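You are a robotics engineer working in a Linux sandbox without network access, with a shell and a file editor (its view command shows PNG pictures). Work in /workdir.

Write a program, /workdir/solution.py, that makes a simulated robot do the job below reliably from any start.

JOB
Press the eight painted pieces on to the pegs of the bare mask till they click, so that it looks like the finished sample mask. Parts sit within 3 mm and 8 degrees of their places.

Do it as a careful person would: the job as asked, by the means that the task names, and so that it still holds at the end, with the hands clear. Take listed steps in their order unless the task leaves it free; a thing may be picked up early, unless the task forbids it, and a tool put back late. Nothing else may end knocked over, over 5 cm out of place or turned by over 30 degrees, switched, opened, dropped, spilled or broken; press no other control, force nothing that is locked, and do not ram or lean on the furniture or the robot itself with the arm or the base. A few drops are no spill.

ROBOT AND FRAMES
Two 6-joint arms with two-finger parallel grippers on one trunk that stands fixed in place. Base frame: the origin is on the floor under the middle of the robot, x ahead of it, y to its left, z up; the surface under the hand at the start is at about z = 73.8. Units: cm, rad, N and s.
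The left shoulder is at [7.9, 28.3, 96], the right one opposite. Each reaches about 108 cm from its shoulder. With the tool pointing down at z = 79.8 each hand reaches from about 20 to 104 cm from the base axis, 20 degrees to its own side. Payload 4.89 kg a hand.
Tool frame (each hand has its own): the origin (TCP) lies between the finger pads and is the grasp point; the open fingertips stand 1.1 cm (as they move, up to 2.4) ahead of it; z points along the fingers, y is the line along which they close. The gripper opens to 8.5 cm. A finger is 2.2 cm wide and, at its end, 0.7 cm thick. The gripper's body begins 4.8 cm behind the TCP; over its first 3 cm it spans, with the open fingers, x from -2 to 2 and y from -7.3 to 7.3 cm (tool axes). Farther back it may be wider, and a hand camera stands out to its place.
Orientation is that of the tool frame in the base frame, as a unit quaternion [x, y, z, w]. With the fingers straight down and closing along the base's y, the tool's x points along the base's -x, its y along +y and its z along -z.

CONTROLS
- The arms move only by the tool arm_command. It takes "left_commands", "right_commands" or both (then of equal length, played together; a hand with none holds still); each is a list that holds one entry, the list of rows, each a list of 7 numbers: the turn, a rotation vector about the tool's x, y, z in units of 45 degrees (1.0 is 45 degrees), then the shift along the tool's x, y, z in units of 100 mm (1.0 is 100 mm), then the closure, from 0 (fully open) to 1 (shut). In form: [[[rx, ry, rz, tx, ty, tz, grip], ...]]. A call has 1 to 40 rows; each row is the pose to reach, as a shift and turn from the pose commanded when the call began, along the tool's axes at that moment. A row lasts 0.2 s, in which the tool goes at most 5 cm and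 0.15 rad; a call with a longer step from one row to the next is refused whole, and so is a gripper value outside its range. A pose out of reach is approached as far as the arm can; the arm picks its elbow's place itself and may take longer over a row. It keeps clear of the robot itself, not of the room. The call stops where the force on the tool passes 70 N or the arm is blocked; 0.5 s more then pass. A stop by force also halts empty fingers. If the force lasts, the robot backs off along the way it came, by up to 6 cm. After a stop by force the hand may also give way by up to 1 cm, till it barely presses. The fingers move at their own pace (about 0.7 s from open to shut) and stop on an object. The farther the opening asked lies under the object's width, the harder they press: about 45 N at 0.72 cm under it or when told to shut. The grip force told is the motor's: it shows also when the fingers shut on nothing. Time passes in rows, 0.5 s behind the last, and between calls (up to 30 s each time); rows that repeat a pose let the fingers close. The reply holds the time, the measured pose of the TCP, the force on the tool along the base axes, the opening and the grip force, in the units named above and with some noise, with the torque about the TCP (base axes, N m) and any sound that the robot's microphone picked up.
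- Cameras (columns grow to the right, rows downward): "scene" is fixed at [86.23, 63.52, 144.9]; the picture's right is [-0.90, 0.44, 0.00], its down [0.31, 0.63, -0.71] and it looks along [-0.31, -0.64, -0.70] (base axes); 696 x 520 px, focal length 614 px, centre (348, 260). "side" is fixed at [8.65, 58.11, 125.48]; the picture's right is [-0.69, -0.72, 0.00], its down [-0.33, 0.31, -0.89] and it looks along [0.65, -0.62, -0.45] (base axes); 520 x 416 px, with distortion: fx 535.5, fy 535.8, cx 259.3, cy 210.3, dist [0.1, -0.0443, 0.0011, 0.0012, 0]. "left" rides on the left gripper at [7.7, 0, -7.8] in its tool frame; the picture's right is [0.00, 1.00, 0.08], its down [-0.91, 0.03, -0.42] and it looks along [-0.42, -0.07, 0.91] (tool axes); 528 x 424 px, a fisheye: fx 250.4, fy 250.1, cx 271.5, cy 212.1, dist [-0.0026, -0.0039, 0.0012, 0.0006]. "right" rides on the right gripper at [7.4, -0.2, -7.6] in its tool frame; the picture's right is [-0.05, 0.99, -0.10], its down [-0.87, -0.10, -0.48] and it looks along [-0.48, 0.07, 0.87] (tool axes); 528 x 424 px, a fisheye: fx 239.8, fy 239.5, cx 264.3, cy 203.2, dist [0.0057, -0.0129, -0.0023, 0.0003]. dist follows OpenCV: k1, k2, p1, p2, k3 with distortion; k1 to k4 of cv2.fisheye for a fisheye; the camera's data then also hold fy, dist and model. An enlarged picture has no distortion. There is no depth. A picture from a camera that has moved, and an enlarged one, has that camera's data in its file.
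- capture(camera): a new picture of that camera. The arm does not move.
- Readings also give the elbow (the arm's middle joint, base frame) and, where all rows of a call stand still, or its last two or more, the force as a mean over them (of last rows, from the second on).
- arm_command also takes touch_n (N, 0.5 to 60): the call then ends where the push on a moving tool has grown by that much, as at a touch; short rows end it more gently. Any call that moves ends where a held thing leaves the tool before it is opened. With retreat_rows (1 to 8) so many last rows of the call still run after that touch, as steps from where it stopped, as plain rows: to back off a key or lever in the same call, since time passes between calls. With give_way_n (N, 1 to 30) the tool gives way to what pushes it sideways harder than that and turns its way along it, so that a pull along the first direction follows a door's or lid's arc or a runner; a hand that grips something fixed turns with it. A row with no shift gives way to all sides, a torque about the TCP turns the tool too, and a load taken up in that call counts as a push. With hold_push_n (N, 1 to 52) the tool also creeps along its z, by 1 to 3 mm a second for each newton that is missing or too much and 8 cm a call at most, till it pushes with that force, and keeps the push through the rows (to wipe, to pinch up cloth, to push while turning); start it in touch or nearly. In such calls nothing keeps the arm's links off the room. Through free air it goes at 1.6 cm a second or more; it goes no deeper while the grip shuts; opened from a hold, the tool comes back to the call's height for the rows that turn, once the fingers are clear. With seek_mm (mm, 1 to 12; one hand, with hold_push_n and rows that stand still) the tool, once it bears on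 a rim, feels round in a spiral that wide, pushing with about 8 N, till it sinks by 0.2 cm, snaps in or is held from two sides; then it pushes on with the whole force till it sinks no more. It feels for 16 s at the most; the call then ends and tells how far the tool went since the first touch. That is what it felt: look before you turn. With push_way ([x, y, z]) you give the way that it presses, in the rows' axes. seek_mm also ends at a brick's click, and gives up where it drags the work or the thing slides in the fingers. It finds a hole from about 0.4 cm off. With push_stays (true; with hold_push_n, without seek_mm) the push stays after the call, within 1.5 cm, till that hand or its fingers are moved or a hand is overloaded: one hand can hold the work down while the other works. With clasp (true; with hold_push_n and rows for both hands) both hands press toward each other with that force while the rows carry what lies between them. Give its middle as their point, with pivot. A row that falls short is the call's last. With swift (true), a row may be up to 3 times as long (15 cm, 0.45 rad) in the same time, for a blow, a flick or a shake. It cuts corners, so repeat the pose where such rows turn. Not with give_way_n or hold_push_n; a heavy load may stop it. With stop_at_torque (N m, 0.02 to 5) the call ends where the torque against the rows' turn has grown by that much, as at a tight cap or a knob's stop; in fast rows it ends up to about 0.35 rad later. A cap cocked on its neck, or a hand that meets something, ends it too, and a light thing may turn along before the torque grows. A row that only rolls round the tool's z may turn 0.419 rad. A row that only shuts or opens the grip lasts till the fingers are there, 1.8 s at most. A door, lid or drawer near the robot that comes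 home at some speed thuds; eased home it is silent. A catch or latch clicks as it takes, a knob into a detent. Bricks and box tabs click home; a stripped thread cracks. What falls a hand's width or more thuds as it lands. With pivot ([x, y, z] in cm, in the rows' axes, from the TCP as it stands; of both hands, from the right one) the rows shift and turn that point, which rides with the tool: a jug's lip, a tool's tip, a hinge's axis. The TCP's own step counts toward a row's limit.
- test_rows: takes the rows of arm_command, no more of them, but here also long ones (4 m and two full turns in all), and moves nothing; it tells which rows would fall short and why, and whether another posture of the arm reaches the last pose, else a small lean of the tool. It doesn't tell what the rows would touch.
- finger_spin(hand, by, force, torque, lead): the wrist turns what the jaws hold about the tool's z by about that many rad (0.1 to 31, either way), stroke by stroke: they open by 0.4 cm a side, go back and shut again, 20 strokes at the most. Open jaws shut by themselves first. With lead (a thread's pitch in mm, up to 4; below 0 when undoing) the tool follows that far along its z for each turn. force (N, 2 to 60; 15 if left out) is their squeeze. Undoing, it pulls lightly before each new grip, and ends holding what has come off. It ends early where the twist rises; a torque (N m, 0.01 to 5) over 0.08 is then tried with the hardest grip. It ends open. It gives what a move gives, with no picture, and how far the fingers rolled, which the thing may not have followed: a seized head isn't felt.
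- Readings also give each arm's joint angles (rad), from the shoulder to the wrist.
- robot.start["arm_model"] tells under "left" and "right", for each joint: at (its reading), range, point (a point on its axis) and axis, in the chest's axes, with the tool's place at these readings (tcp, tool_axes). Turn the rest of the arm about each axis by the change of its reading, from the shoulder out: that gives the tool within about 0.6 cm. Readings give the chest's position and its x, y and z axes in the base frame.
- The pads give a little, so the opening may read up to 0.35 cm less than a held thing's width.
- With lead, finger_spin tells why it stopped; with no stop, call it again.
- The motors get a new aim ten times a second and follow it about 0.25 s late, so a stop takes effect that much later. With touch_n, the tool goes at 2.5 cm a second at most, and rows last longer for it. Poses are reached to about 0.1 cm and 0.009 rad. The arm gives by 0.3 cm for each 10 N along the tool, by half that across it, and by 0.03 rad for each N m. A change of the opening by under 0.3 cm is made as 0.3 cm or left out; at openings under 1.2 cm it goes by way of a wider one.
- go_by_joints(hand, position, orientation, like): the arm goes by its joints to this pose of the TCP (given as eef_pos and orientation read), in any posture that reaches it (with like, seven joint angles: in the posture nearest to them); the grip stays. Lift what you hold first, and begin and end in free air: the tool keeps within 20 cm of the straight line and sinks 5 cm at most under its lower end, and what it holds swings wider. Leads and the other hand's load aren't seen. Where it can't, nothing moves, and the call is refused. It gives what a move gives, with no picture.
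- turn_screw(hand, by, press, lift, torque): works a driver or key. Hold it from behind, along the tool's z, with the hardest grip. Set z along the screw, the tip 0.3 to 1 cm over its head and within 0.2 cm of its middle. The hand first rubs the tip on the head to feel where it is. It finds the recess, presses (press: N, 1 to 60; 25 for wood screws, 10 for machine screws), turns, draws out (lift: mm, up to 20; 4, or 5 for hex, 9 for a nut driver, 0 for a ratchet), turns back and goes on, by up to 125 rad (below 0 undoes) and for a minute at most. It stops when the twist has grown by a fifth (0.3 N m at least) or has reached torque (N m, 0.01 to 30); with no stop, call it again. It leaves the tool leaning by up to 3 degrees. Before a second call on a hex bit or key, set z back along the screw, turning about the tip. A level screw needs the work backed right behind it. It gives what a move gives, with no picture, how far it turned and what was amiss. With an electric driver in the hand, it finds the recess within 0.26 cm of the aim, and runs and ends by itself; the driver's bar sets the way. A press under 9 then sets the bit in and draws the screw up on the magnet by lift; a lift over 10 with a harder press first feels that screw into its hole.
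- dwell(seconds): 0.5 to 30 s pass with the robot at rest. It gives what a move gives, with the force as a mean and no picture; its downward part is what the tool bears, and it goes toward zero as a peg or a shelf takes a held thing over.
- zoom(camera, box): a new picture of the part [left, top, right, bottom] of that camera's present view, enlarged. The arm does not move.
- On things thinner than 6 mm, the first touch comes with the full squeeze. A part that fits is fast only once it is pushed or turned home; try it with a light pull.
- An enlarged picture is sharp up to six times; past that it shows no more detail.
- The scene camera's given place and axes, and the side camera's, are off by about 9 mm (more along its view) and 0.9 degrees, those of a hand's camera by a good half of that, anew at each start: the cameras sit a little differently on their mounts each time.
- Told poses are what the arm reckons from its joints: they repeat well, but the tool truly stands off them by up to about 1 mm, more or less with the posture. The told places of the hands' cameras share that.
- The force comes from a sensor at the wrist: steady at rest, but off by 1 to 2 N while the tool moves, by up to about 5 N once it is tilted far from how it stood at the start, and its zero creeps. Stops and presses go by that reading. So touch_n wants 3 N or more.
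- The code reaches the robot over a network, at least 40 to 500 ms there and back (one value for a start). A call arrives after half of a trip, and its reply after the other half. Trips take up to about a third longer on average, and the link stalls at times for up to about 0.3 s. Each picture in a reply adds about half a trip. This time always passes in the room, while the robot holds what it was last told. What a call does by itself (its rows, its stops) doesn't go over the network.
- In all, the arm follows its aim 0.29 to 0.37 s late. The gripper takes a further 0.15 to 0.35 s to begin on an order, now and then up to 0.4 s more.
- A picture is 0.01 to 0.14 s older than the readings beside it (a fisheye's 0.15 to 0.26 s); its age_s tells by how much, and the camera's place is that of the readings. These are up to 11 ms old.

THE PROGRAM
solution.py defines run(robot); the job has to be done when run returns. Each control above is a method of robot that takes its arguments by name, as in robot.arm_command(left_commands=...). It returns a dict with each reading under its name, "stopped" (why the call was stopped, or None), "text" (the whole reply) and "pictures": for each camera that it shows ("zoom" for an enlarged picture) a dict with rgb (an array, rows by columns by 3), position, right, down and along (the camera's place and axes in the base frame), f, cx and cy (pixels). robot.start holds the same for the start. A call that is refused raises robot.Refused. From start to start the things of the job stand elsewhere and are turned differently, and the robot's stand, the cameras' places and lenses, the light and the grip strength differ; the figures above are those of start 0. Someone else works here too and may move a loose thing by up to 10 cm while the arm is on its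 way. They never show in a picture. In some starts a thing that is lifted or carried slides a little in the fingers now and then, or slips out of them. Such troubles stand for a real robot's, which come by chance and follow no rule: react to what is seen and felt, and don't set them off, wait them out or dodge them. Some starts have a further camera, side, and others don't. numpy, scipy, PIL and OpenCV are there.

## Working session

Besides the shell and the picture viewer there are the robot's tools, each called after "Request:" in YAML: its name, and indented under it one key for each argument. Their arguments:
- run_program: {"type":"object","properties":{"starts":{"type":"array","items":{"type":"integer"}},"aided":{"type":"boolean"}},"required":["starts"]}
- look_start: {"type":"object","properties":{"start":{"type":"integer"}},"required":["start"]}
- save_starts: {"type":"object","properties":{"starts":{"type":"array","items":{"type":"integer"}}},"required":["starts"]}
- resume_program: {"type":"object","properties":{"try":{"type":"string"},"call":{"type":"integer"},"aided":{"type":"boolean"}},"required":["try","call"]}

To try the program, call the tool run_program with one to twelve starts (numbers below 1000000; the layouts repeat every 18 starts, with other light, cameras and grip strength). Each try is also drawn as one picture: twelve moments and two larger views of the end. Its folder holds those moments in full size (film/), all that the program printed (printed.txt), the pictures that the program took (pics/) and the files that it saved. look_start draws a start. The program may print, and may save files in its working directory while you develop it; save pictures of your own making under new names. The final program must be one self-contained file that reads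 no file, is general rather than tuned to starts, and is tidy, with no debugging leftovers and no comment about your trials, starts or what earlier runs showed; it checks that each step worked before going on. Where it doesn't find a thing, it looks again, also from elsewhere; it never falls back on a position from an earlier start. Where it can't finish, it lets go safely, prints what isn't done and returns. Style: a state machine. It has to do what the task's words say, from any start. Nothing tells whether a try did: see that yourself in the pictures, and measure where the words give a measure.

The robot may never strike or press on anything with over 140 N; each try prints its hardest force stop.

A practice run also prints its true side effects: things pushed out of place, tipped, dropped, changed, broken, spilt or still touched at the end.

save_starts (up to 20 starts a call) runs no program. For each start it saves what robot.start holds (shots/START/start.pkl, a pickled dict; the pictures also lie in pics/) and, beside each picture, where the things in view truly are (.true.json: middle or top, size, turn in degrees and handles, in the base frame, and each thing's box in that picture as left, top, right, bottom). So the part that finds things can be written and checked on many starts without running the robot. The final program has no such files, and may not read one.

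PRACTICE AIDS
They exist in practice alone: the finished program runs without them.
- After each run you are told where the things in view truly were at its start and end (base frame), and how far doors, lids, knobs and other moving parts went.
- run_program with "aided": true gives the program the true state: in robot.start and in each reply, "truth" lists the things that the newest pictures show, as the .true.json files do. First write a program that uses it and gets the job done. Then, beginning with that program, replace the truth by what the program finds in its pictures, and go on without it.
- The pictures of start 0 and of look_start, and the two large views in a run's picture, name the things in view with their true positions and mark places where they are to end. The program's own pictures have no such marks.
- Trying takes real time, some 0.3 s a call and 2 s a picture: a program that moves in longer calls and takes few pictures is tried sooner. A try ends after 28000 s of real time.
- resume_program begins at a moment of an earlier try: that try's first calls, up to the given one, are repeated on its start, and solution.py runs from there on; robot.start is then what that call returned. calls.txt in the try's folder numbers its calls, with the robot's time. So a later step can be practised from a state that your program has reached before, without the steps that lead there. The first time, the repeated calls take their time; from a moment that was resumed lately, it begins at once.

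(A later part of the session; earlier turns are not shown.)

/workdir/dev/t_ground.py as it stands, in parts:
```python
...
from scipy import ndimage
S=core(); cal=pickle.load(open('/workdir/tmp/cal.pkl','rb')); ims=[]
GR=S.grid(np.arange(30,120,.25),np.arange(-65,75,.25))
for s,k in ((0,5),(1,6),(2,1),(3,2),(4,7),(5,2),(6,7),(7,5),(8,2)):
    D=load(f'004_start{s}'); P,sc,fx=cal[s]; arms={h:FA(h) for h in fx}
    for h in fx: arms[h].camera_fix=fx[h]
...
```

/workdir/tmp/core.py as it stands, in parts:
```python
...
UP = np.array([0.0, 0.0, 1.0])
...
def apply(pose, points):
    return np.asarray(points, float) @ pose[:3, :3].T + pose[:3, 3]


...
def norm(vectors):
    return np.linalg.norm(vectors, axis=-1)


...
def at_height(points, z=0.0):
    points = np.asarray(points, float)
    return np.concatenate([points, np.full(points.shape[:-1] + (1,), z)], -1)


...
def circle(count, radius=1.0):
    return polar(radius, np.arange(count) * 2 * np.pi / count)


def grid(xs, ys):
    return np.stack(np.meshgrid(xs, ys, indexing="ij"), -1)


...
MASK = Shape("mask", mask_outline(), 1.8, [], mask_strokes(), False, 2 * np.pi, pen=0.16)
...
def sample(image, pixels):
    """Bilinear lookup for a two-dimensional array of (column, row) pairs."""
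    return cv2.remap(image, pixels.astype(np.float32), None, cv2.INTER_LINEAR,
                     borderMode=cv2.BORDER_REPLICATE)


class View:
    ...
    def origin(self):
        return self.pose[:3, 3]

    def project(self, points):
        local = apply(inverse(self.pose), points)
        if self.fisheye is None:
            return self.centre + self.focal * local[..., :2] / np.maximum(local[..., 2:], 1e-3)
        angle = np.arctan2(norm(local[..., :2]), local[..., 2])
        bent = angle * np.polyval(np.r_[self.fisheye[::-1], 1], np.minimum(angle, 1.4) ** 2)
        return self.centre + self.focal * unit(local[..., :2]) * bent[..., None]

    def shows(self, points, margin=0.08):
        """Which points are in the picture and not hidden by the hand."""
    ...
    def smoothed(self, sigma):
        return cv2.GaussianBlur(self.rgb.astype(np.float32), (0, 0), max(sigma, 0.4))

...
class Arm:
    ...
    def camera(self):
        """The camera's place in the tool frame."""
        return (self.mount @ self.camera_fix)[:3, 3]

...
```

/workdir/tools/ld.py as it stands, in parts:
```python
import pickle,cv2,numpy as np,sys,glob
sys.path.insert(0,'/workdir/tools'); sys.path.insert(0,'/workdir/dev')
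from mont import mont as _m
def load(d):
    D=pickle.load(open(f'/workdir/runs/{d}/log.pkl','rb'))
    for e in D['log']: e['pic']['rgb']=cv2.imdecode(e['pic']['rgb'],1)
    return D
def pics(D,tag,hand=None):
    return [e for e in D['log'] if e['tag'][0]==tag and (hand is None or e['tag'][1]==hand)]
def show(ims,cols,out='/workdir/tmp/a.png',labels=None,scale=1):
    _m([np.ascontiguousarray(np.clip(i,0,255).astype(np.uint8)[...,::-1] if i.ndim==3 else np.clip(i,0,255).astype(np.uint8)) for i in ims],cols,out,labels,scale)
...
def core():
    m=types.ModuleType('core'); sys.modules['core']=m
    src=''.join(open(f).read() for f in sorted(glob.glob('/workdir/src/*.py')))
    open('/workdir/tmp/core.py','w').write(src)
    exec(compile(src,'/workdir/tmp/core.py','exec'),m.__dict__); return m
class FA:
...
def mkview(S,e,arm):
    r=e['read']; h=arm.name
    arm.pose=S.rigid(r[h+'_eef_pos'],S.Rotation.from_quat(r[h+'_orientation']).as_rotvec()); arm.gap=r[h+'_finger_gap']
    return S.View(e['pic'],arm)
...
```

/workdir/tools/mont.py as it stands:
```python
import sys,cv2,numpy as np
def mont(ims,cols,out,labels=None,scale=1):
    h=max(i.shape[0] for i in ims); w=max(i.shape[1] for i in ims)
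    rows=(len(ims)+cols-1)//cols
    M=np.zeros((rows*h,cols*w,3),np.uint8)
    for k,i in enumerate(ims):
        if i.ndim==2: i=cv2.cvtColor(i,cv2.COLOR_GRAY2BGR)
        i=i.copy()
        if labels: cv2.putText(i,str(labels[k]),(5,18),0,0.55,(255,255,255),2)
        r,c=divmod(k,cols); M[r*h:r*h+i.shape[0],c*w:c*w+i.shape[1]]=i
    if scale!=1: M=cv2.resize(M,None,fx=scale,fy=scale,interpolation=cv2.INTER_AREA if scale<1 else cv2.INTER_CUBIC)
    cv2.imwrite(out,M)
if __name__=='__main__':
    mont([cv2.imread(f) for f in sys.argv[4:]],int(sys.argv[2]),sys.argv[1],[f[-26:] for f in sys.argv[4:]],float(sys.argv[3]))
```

View /workdir/tmp/a.png

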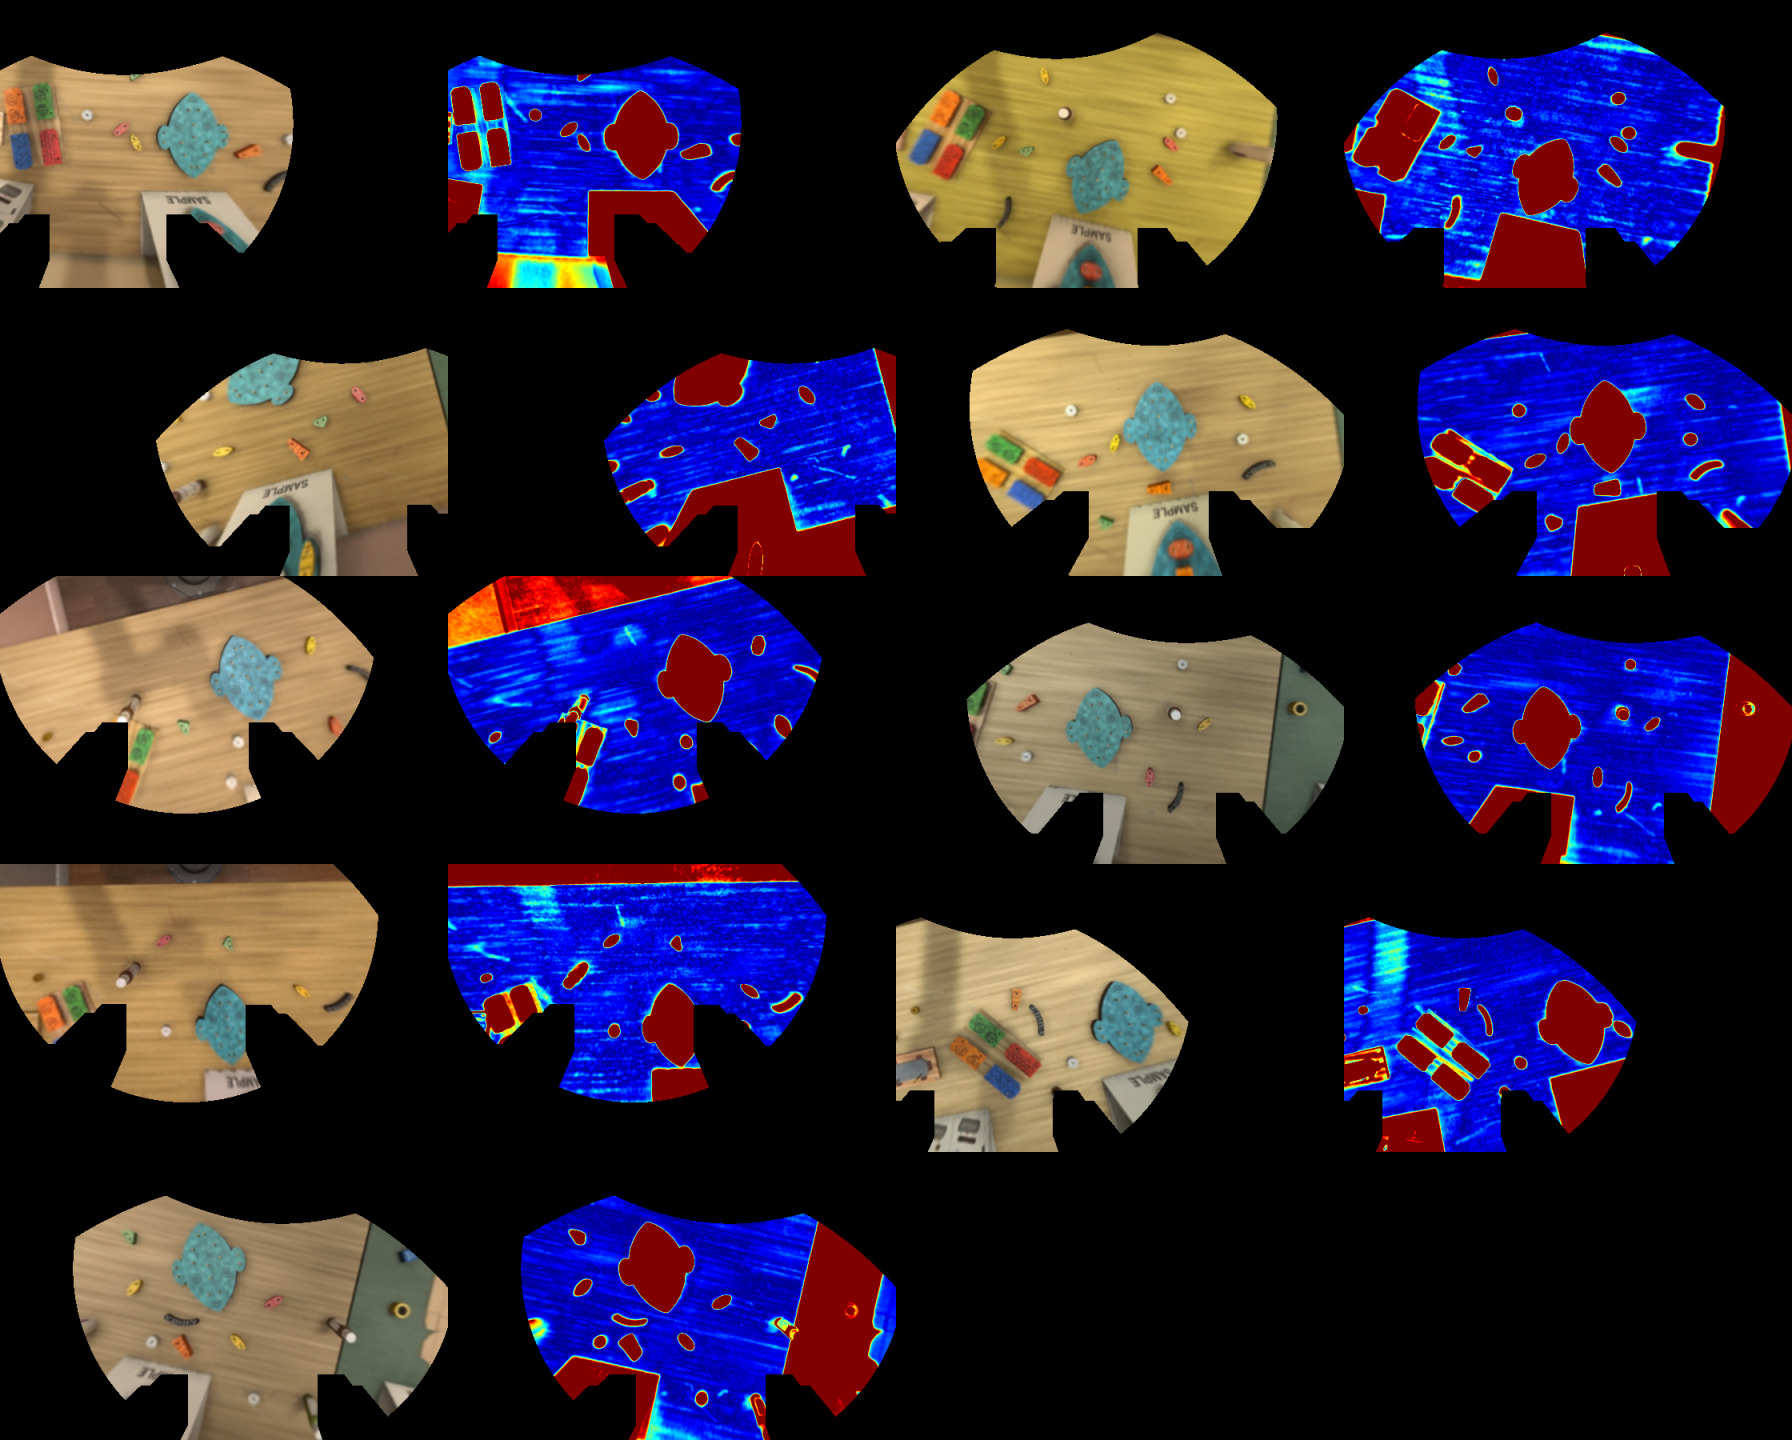

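```bash
cd /workdir && grep -h -m3 "heard" runs/006_start0/dbg.txt | cut -c1-260; python3 - <<'E'
import sys; sys.path.insert(0,'tools')
from ld import *
D=load('006_start0'); print([k for k in D['log'][-1]['read']])
for e in D['log']:
    x={k:v for k,v in e['read'].items() if not k.startswith(('left_','right_','chest','time'))}
    if len(x)>1: print(x)
E
grep -v "^   #" runs/006_start0/dbg.txt | cut -c1-250 | head -50
```

```text
   #111 arm_c right t=168.0 [81.23, -5.73, 77.74] F [-5.5, -0.6, 24.1] T [-0.09, 0.12, -0.02] gap 4.37 44.3  heard: snap
   #114 arm_c right t=171.3 [81.22, -5.75, 77.67] F [-0.1, 0.0, 0.2] T [0.0, -0.04, 0.02] gap 4.95 0.0  heard: pop
   #139 arm_c right t=202.6 [72.35, -14.76, 77.93] F [-1.6, -0.1, 9.8] T [-0.23, 0.14, 0.02] gap 2.18 45.1  heard: snap
['stopped', 'time_s', 'left_eef_pos', 'left_orientation', 'left_contact_force', 'left_mean force', 'left_ft_torque', 'left_finger_gap', 'left_gripper_force', 'left_joint angles', 'left_elbow', 'right_eef_pos', 'right_orientation', 'right_contact_force', 'right_mean force', 'right_ft_torque', 'right_finger_gap', 'right_gripper_force', 'right_joint angles', 'right_elbow', "right joints allow a turn about the tool's z of", 'chest position', 'chest axes']
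{'stopped': None, 'arm_model': {'left': {'at': [-0.13526, 0.01414, 0.0, 1.84307, 1.85703, 1.57027, -0.13561], 'range': [[-2.96706, 2.96706], [-1.65806, 1.95477], [0.0, 0.0], [0.03491, 2.86234], [-1.15192, 4.76475], [-2.96706, 2.96706], [-3.05433, 3.05433]], 'point': [[6.0, 42.0, 0.0], [7.86, 28.33, 0.0], [7.86, 28.33, 0.0], [6.69, 41.39, 42.5], [43.95, 46.46, 31.42], [45.66, 33.88, 31.42], [55.57, 35.22, 21.42]], 'axis': [[0.0, 0.0, -1.0], [-0.1349, 0.9909, 0.0], [0.0, 0.0, 0.0], [-0.1349, 0.9909, 0.0], [0.1349, -0.9909, 0.0], [0.9909, 0.1349, -0.0002], [0.0002, 0.0005, 1.0]], 'slides': [False, False, False, False, False, False, False], 'tcp': [55.57, 35.21, 7.21], 'tool_axes': [[-1.0, 0.0003, 0.0002], [0.0003, 1.0, -0.0005], [-0.0002, -0.0005, -1.0]]}, 'right': {'at': [0.04608, 0.23579, 0.0, 1.51268, 1.74952, 1.57045, 0.04643], 'range': [[-2.96706, 2.96706], [-1.65806, 1.95477], [0.0, 0.0], [0.03491, 2.86234], [-1.15192, 4.76475], [-2.96706, 2.96706], [-3.05433, 3.05433]], 'point': [[6.0, -42.0, 0.0], [5.37, -28.21, 0.0], [5.37, -28.21, 0.0], [15.88, -40.84, 41.32], [54.43, -39.07, 34.4], [53.84, -26.38, 34.4], [63.84, -25.92, 24.41]], 'axis': [[0.0, 0.0, 1.0], [-0.046, 0.9989, 0.0], [0.0, 0.0, 0.0], [-0.046, 0.9989, 0.0], [0.046, -0.9989, 0.0], [-0.9989, -0.046, -0.001], [0.001, 0.0003, -1.0]], 'slides': [False, False, False, False, False, False, False], 'tcp': [63.85, -25.91, 10.2], 'tool_axes': [[-1.0, 0.0004, -0.001], [0.0004, 1.0, 0.0003], [0.001, 0.0003, -1.0]]}}}
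{'stopped': None, 'arm_model': {'left': {'at': [-0.13526, 0.01414, 0.0, 1.84307, 1.85703, 1.57027, -0.13561], 'range': [[-2.96706, 2.96706], [-1.65806, 1.95477], [0.0, 0.0], [0.03491, 2.86234], [-1.15192, 4.76475], [-2.96706, 2.96706], [-3.05433, 3.05433]], 'point': [[6.0, 42.0, 0.0], [7.86, 28.33, 0.0], [7.86, 28.33, 0.0], [6.69, 41.39, 42.5], [43.95, 46.46, 31.42], [45.66, 33.88, 31.42], [55.57, 35.22, 21.42]], 'axis': [[0.0, 0.0, -1.0], [-0.1349, 0.9909, 0.0], [0.0, 0.0, 0.0], [-0.1349, 0.9909, 0.0], [0.1349, -0.9909, 0.0], [0.9909, 0.1349, -0.0002], [0.0002, 0.0005, 1.0]], 'slides': [False, False, False, False, False, False, False], 'tcp': [55.57, 35.21, 7.21], 'tool_axes': [[-1.0, 0.0003, 0.0002], [0.0003, 1.0, -0.0005], [-0.0002, -0.0005, -1.0]]}, 'right': {'at': [0.04608, 0.23579, 0.0, 1.51268, 1.74952, 1.57045, 0.04643], 'range': [[-2.96706, 2.96706], [-1.65806, 1.95477], [0.0, 0.0], [0.03491, 2.86234], [-1.15192, 4.76475], [-2.96706, 2.96706], [-3.05433, 3.05433]], 'point': [[6.0, -42.0, 0.0], [5.37, -28.21, 0.0], [5.37, -28.21, 0.0], [15.88, -40.84, 41.32], [54.43, -39.07, 34.4], [53.84, -26.38, 34.4], [63.84, -25.92, 24.41]], 'axis': [[0.0, 0.0, 1.0], [-0.046, 0.9989, 0.0], [0.0, 0.0, 0.0], [-0.046, 0.9989, 0.0], [0.046, -0.9989, 0.0], [-0.9989, -0.046, -0.001], [0.001, 0.0003, -1.0]], 'slides': [False, False, False, False, False, False, False], 'tcp': [63.85, -25.91, 10.2], 'tool_axes': [[-1.0, 0.0004, -0.001], [0.0004, 1.0, 0.0003], [0.001, 0.0003, -1.0]]}}}
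{'stopped': None, 'arm_model': {'left': {'at': [-0.13526, 0.01414, 0.0, 1.84307, 1.85703, 1.57027, -0.13561], 'range': [[-2.96706, 2.96706], [-1.65806, 1.95477], [0.0, 0.0], [0.03491, 2.86234], [-1.15192, 4.76475], [-2.96706, 2.96706], [-3.05433, 3.05433]], 'point': [[6.0, 42.0, 0.0], [7.86, 28.33, 0.0], [7.86, 28.33, 0.0], [6.69, 41.39, 42.5], [43.95, 46.46, 31.42], [45.66, 33.88, 31.42], [55.57, 35.22, 21.42]], 'axis': [[0.0, 0.0, -1.0], [-0.1349, 0.9909, 0.0], [0.0, 0.0, 0.0], [-0.1349, 0.9909, 0.0], [0.1349, -0.9909, 0.0], [0.9909, 0.1349, -0.0002], [0.0002, 0.0005, 1.0]], 'slides': [False, False, False, False, False, False, False], 'tcp': [55.57, 35.21, 7.21], 'tool_axes': [[-1.0, 0.0003, 0.0002], [0.0003, 1.0, -0.0005], [-0.0002, -0.0005, -1.0]]}, 'right': {'at': [0.04608, 0.23579, 0.0, 1.51268, 1.74952, 1.57045, 0.04643], 'range': [[-2.96706, 2.96706], [-1.65806, 1.95477], [0.0, 0.0], [0.03491, 2.86234], [-1.15192, 4.76475], [-2.96706, 2.96706], [-3.05433, 3.05433]], 'point': [[6.0, -42.0, 0.0], [5.37, -28.21, 0.0], [5.37, -28.21, 0.0], [15.88, -40.84, 41.32], [54.43, -39.07, 34.4], [53.84, -26.38, 34.4], [63.84, -25.92, 24.41]], 'axis': [[0.0, 0.0, 1.0], [-0.046, 0.9989, 0.0], [0.0, 0.0, 0.0], [-0.046, 0.9989, 0.0], [0.046, -0.9989, 0.0], [-0.9989, -0.046, -0.001], [0.001, 0.0003, -1.0]], 'slides': [False, False, False, False, False, False, False], 'tcp': [63.85, -25.91, 10.2], 'tool_axes': [[-1.0, 0.0004, -0.001], [0.0004, 1.0, 0.0003], [0.001, 0.0003, -1.0]]}}}
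{'stopped': None, 'arm_model': {'left': {'at': [-0.13526, 0.01414, 0.0, 1.84307, 1.85703, 1.57027, -0.13561], 'range': [[-2.96706, 2.96706], [-1.65806, 1.95477], [0.0, 0.0], [0.03491, 2.86234], [-1.15192, 4.76475], [-2.96706, 2.96706], [-3.05433, 3.05433]], 'point': [[6.0, 42.0, 0.0], [7.86, 28.33, 0.0], [7.86, 28.33, 0.0], [6.69, 41.39, 42.5], [43.95, 46.46, 31.42], [45.66, 33.88, 31.42], [55.57, 35.22, 21.42]], 'axis': [[0.0, 0.0, -1.0], [-0.1349, 0.9909, 0.0], [0.0, 0.0, 0.0], [-0.1349, 0.9909, 0.0], [0.1349, -0.9909, 0.0], [0.9909, 0.1349, -0.0002], [0.0002, 0.0005, 1.0]], 'slides': [False, False, False, False, False, False, False], 'tcp': [55.57, 35.21, 7.21], 'tool_axes': [[-1.0, 0.0003, 0.0002], [0.0003, 1.0, -0.0005], [-0.0002, -0.0005, -1.0]]}, 'right': {'at': [0.04608, 0.23579, 0.0, 1.51268, 1.74952, 1.57045, 0.04643], 'range': [[-2.96706, 2.96706], [-1.65806, 1.95477], [0.0, 0.0], [0.03491, 2.86234], [-1.15192, 4.76475], [-2.96706, 2.96706], [-3.05433, 3.05433]], 'point': [[6.0, -42.0, 0.0], [5.37, -28.21, 0.0], [5.37, -28.21, 0.0], [15.88, -40.84, 41.32], [54.43, -39.07, 34.4], [53.84, -26.38, 34.4], [63.84, -25.92, 24.41]], 'axis': [[0.0, 0.0, 1.0], [-0.046, 0.9989, 0.0], [0.0, 0.0, 0.0], [-0.046, 0.9989, 0.0], [0.046, -0.9989, 0.0], [-0.9989, -0.046, -0.001], [0.001, 0.0003, -1.0]], 'slides': [False, False, False, False, False, False, False], 'tcp': [63.85, -25.91, 10.2], 'tool_axes': [[-1.0, 0.0004, -0.001], [0.0004, 1.0, 0.0003], [0.001, 0.0003, -1.0]]}}}
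{'stopped': None, "right joints allow a turn about the tool's z of": [3.142, -2.793]}
{'stopped': None, "right joints allow a turn about the tool's z of": [3.316, -2.618]}
{'stopped': None, "right joints allow a turn about the tool's z of": [2.967, -2.967]}
{'stopped': None, "right joints allow a turn about the tool's z of": [4.538, -1.396]}
{'stopped': None, "right joints allow a turn about the tool's z of": [1.745, -4.189]}
{'stopped': None, "right joints allow a turn about the tool's z of": [3.142, -2.793]}
{'stopped': None, "right joints allow a turn about the tool's z of": [3.142, -2.793]}
{'stopped': None, "right joints allow a turn about the tool's z of": [3.142, -2.793]}
{'stopped': None, "right joints allow a turn about the tool's z of": [1.222, -4.887]}
{'stopped': None, "right joints allow a turn about the tool's z of": [1.222, -4.887]}
{'stopped': None, "right joints allow a turn about the tool's z of": [1.222, -4.712]}
{'stopped': None, "right joints allow a turn about the tool's z of": [1.222, -4.712]}
{'stopped': None, "right joints allow a turn about the tool's z of": [3.142, -2.793]}
{'stopped': None, "right joints allow a turn about the tool's z of": [2.094, -3.84]}
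{'stopped': None, "right joints allow a turn about the tool's z of": [4.189, -1.745]}
{'stopped': None, "right joints allow a turn about the tool's z of": [4.189, -1.745]}
{'stopped': None, "right joints allow a turn about the tool's z of": [4.363, -1.745]}
{'stopped': None, "right joints allow a turn about the tool's z of": [4.363, -1.745]}
{'stopped': None, "right joints allow a turn about the tool's z of": [3.142, -2.793]}
{'stopped': None, "right joints allow a turn about the tool's z of": [0.349, -5.585]}
{'stopped': None, "right joints allow a turn about the tool's z of": [2.793, -3.142]}
{'stopped': None, "right joints allow a turn about the tool's z of": [2.793, -3.142]}
{'stopped': None, "right joints allow a turn about the tool's z of": [2.793, -3.316], 'heard': 'snap'}
{'stopped': None, "right joints allow a turn about the tool's z of": [2.793, -3.316]}
{'stopped': None, "right joints allow a turn about the tool's z of": [3.142, -2.793]}
{'stopped': None, "right joints allow a turn about the tool's z of": [3.316, -2.618]}
{'stopped': None, "right joints allow a turn about the tool's z of": [2.793, -3.142]}
{'stopped': None, "right joints allow a turn about the tool's z of": [2.793, -3.142]}
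{'stopped': None, "right joints allow a turn about the tool's z of": [2.793, -3.142]}
{'stopped': None, "right joints allow a turn about the tool's z of": [2.793, -3.142]}
q 0.79 14.83
q 0.774 15.027
q 0.809 16.898
q 0.758 15.244
q 0.792 15.524
q 0.23 14.012
[72.    -5.893 75.054] [  0.    0.  -88.8] 0.992 {'name': 'bare mask', 'centre': [72.0, -5.9, 75.2], 'size': [21.1, 25.8, 2.8], 'yaw': -89.0, 'tilt': 0, 'foot_top_z': [73.8, 76.6]} 2.079
eye [ 65.612 -37.721  74.244] [-0.  0.  0.] 0.97 [65.9, -37.7, 74.4] -101.0
near [ 65.421 -37.554  74.071] [-0. -0.  0.] 0.952
mask wide [-0.092  0.016 -0.086] [0.  0.  1.5] 0.088
mask zoom [-0.023  0.063 -0.121] [0.  0.  1.3] 0.133
held [ 0.072  0.186 -0.19 ] [-0.9 -1.5 -0. ] 0.976
goal [74.039 -9.705 78.39 ]
err [-0.071 -0.036  1.22 ] [-0.3  0.1  0.2]
held [ 0.466  0.392 -0.224] [ 0.8  3.7 -0. ] 0.207
seated [0.18  0.212 0.11 ] [-0.2  7.3 -1.8] 0.205
[('bare mask', [72.0, -5.9, 75.2], [73.8, 76.6]), ('mask nose', [77.4, 10.9, 74.7], [73.8, 75.6]), ('mask eye', [73.5, 24.2, 74.4], [73.8, 75.0]), ('mask eye', [74.1, -10.2, 76.9], [75.3, 78.5]), ('mask brow', [86.0, 20.7, 74.4], [73.8, 75.0]), ('mas
mouth [ 70.021 -27.472  74.116] [  0.   -0.  128.7] 0.944 [70.3, -27.4, 74.4] 128.0
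near [ 70.099 -26.984  73.982] [  0.    0.  128.9] 0.952
mask wide [ 0.075 -0.01   0.187] [0.1 0.  2. ] 0.153
mask zoom [ 0.04  -0.026  0.187] [0.1 0.  2.4] 0.224
held [-0.043 -0.215 -0.066] [ 0.3  0.5 -0.3] 0.935
goal [64.7   -6.638 78.541]
err [0.003 0.012 1.2  ] [-0.3  0.   0.1]
held [-0.001 -0.015  0.613] [ 0.   0.3 -0.4] 0.919
seated [-0.168 -0.067 -0.402] [ 0.2  0.5 -3.3] 0.952
[('bare mask', [72.1, -5.8, 75.2], [73.8, 76.6]), ('mask nose', [77.4, 10.9, 74.7], [73.8, 75.6]), ('mask eye', [73.5, 24.2, 74.4], [73.8, 75.0]), ('mask eye', [74.1, -9.7, 76.2], [75.6, 76.8]), ('mask brow', [86.0, 20.7, 74.4], [73.8, 75.0]), ('mask
crest [ 53.102 -22.777  74.217] [ -0.    0.  125.8] 0.964 [52.9, -23.0, 74.4] 125.0
near [ 53.412 -22.828  74.039] [  0.   -0.  125.9] 0.473
mask wide [-0.109 -0.146 -0.563] [ 0.1 -0.1 -3. ] 0.593
mask zoom [-0.084 -0.174 -0.535] [ 0.1 -0.1 -2.9] 0.46
held [-0.201 -0.543 -0.09 ] [ 0.2 -0.3 -0.4] 0.85
goal [81.208 -5.752 77.803]
err [0.045 0.015 1.266] [-0.  -0.1  0.1]
held [-0.02  -0.029  0.039] [ 0.4 -0.2 -0.2] 0.895
seated [-0.018 -0.028  0.07 ] [ 0.  -0.3  0.1] 0.918
[('bare mask', [72.1, -5.9, 75.2], [73.8, 76.6]), ('mask nose', [77.4, 10.9, 74.7], [73.8, 75.6]), ('mask eye', [73.5, 24.2, 74.4], [73.8, 75.0]), ('mask eye', [74.2, -9.8, 76.2], [75.6, 76.8]), ('mask brow', [86.0, 20.7, 74.4], [73.8, 75.0]), ('mask
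ear [ 74.213 -22.945  74.209] [-0.   0.  28.5] 0.983 [74.4, -22.9, 74.4] 118.0
near [ 73.971 -22.991  74.031] [-0.   0.  28.6] 0.966
mask wide [ 0.078 -0.269 -0.067] [ 0.1 -0.1 -0.1] 0.601
mask zoom [ 0.082 -0.295 -0.017] [ 0.1 -0.1 -0. ] 0.757
held [ 0.031  0.147 -0.046] [-0.5 -0.2 -0.3] 0.938
goal [ 72.325 -14.831  78.015]
err [-0.02   0.023  1.176] [-0.1  0.3  0. ]
held [-0.013 -0.015 -0.022] [-0.1 -0.1 -0. ] 0.939
seated [ 0.042  0.069 -0.066] [-0.1  0.2  0.2] 0.922
[('bare mask', [72.1, -5.9, 75.2], [73.8, 76.6]), ('mask nose', [77.4, 10.9, 74.7], [73.8, 75.6]), ('mask eye', [73.5, 24.2, 74.4], [73.8, 75.0]), ('mask eye', [74.1, -9.8, 76.2], [75.6, 76.8]), ('mask brow', [86.0, 20.7, 74.4], [73.8, 75.0]), ('mask
cpu 2.925
```

```bash
cd /workdir && cat > src/50_table.py <<'E'


# --------------------------------------------------------------- the table

CELL = 0.25
CORNER = np.array([30.0, -70.0])
GROUND = CORNER + CELL * grid(np.arange(380), np.arange(600))
MIDDLE = np.array([70.0, 5.0])  # of the part of the table that the arms can work on
TINTS = np.array([(1, -1, 0), (-0.5, -0.5, 1), (1 / 3, 1 / 3, 1 / 3)]).T  # red, blue, light
TABLE_SPREAD = np.array([0.05, 0.08, 0.35])  # how far grain and shadows change these


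def cells(points):
    return np.clip(np.rint((points[..., :2] - CORNER) / CELL).astype(np.int32),
                   0, np.array(GROUND.shape[:2], np.int32) - 1)


def distance_to(region):
    """Each cell's distance from a region of cells (below zero: inside)."""
    outside, inside = (cv2.distanceTransform(part.astype(np.uint8), cv2.DIST_L2, 5)
                       for part in (~region, region))
    return np.clip(outside - inside + region - 0.5, -400, 400) * CELL


def opened(region, radius):
    """The region without its parts that are narrower than a disc of this radius."""
    return distance_to(distance_to(region) < -radius) < radius


def patches(region):
    labels, count = ndimage.label(region)
    return [GROUND[labels == k] for k in range(1, count + 1)]


def footprint(shape, pose, scale):
    corners = cells(apply(pose, at_height(shape.outline) * scale))[:, ::-1].copy()
    return cv2.fillPoly(np.zeros(GROUND.shape[:2], np.uint8), [corners], 1) > 0


def cover(points, radius):
    """Centres of discs that together cover the points."""
    centres = []
    while len(points):
        first = points[norm(points - points.mean(0)).argmax()]
        centres.append(points[norm(points - first) < 1.6 * radius].mean(0))
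        points = points[(norm(points - centres[-1]) > radius) & (norm(points - first) > radius / 2)]
    return centres


def tints(view, table):
    """The cells that a view shows, and how their colour differs from the table's."""
    points, out = at_height(GROUND, table), (GROUND - view.origin[:2]) / 60
    seen = view.shows(points, 0.4) & (norm(out) < 1)
    colour = np.log(sample(view.smoothed(0.8), view.project(points)) + 8) @ TINTS
    tint = colour - np.median(colour[seen & (norm(GROUND - MIDDLE) < 35)], axis=0)
    trend = np.dstack([at_height(out, 1.0), norm(out) ** 2])
    for _ in range(2):
        bare = seen & (norm(tint / TABLE_SPREAD) < 1)
        tint = colour - trend @ np.linalg.lstsq(trend[bare][::9], colour[bare][::9], rcond=None)[0]
    return seen, tint


class Chart:
    """What stands on the table and how high it may be, carved out from overview pictures."""

    def __init__(self, views, table):
        seen, tint = map(np.array, zip(*[tints(view, table) for view in views]))
        teal = seen & (tint[..., 0] < -0.25) & (tint[..., 1] > 0.2)
        self.teal = teal.sum(0) > 0.5 * seen.sum(0)
        bare = [opened(part, 0.5) for part in seen & (norm(tint / TABLE_SPREAD) < 1.6)]
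        votes = np.stack([bare, seen], -1).astype(np.float32)
        self.heights = np.zeros(GROUND.shape[:2])
        standing = seen.any(0)
        for level in range(0, 32, 2):
            free, shown = sum(self._lifted(vote, view.origin - table * UP, level)
                              for vote, view in zip(votes, views)).transpose(2, 0, 1)
            standing &= free < np.where(shown > 3.5, 1.5, 0.5)
            self.heights[standing] = level + 2

    @staticmethod
    def _lifted(image, camera, level):
        """What the camera sees of the table through each cell of a higher plane."""
        shrink = 1 - level / camera[2]
        row, column = (camera[:2] - CORNER) / CELL * (1 - shrink)
        return cv2.warpAffine(image, np.array([(shrink, 0, column), (0, shrink, row)]),
                              image.shape[1::-1])

    def mask_spots(self):
        """Middles of the large teal patches, those of the mask's size first."""
        area = cv2.contourArea(MASK.outline.astype(np.float32)) / CELL ** 2
        found = sorted(patches(opened(self.teal, 3.5)), key=lambda p: abs(np.log(len(p) / area)))
        return [patch.mean(0) for patch in found[:3]]

    def piece_spots(self):
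        """Middles of the things that are small enough to be pieces."""
        things = self.heights > 0
        small = things & (distance_to(opened(things, 4.0)) > 0.7)
        return [spot for patch in patches(opened(small, 0.6)) if len(patch) * CELL ** 2 > 3.5
                for spot in ([patch.mean(0)] if len(patch) * CELL ** 2 < 32 else cover(patch, 3.5))]

    def cluttered_spots(self):
        """Places all over the edges of the things, where a piece may lie on or against one."""
        return cover(GROUND[np.abs(distance_to(self.heights > 0) + 4) < 3.5][::7], 4.0)

    def erase(self, region, margin):
        self.heights[distance_to(region) < margin] = 0


class Room:
    """Tells how far points are, sideways, from anything that reaches up to them."""
    LEVELS = np.r_[np.arange(0, 4.4, 0.2), np.arange(5, 35, 2)]

    def __init__(self, heights, table):
        self.table = table
        tops = np.unique(heights)
        kinds, self.layer_of = np.unique(np.searchsorted(tops, self.LEVELS, "right") - 1,
                                         return_inverse=True)
        self.layers = np.array([distance_to(heights > top) for top in tops[kinds]], np.float32)

    def clearance(self, points):
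        level = np.maximum(np.searchsorted(self.LEVELS, points[..., 2] - self.table) - 1, 0)
        cell = cells(points)
        return self.layers[self.layer_of[level], cell[..., 0], cell[..., 1]]
E
cat > dev/t_chart.py <<'E'
import sys,time; sys.path.insert(0,'/workdir/tools')
from ld import *
S=core(); cal=pickle.load(open('/workdir/tmp/cal.pkl','rb')); ims=[]
for s in range(9):
    D=load(f'004_start{s}'); P,sc,fx=cal[s]; arms={h:FA(h) for h in fx}
    V=[mkview(S,e,arms[e['tag'][1]]) for e in pics(D,'survey')]; t0=time.time()
    c=S.Chart(V,73.8); ms=c.mask_spots(); t1=time.time()
    for h in fx: arms[h].camera_fix=fx[h]
    c=S.Chart(V,P[2,3]-1.8*sc); c.erase(S.footprint(S.MASK,P,sc),1.2)
    sp=c.piece_spots(); im=cv2.applyColorMap(np.clip(c.heights*8,0,255).astype(np.uint8),cv2.COLORMAP_JET)[...,::-1].copy()*(c.heights>0)[...,None].astype(np.uint8)
    for p in sp: cv2.circle(im,tuple(int(a) for a in S.cells(p)[::-1]),12,(255,255,255),1)
    for t in D['T']:
        if t['name'].startswith('mask') or 'bottle' in t['name'] or 'paint' in t['name']: cv2.putText(im,t['name'].replace('mask ','')[:5],tuple(int(a)+8 for a in S.cells(np.array(t['centre']))[::-1]),0,.4,(255,255,0))
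    print(s,np.round(np.array(ms)-P[:2,3],1).tolist(),len(sp),len(c.cluttered_spots()),[round(min(S.norm(np.array(sp)-t['centre'][:2])),1).item() for t in D['T'] if t['name'].startswith('mask')],round(t1-t0,1),round(time.time()-t1,1))
    im[:2]=im[:,:2]=128; ims.append(im)
show(ims,3)
E
python3 dev/t_chart.py
```

```text
0 [[0.2, -0.2], [-3.1, 65.8]] 47 122 [0.7, 0.4, 0.5, 0.4, 0.3, 0.0, 0.4, 0.3] 2.8 2.6
1 [[0.9, -0.5], [1.1, 62.2], [37.4, -8.6]] 15 129 [0.2, 0.5, 0.2, 0.9, 0.5, 0.1, 0.5, 0.3] 2.5 2.6
2 [[0.4, 0.3], [-18.8, 54.2], [5.5, 57.7]] 25 137 [0.9, 0.6, 0.2, 0.4, 0.2, 0.3, 0.4, 0.2] 2.3 2.3
3 [[0.8, 0.2], [-12.0, 58.2], [46.5, -0.1]] 21 135 [0.8, 0.4, 0.8, 0.5, 0.4, 0.3, 0.2, 0.4] 2.3 2.5
4 [[0.7, 0.1], [-4.4, 61.6], [54.6, 11.0]] 48 128 [0.8, 0.4, 0.8, 0.6, 0.2, 0.4, 0.1, 0.6] 2.2 2.3
5 [[0.5, -0.3], [13.2, 63.7], [-12.1, 60.3]] 42 128 [0.2, 0.7, 0.5, 1.0, 0.5, 0.4, 0.4, 0.5] 2.4 2.6
6 [[1.3, 0.3], [-12.8, 64.2], [37.2, 9.3]] 23 139 [1.2, 0.4, 0.4, 0.6, 0.1, 0.4, 0.3, 0.3] 2.8 3.1
7 [[2.1, 0.4], [38.1, 10.8], [-12.8, 62.8]] 33 132 [0.1, 1.0, 0.8, 9.1, 0.3, 0.3, 0.5, 0.4] 2.5 2.6
8 [[0.3, -0.5], [23.1, 53.0], [56.6, -10.9]] 37 130 [0.6, 0.8, 1.2, 0.6, 0.4, 0.4, 0.2, 0.6] 2.5 2.6
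```

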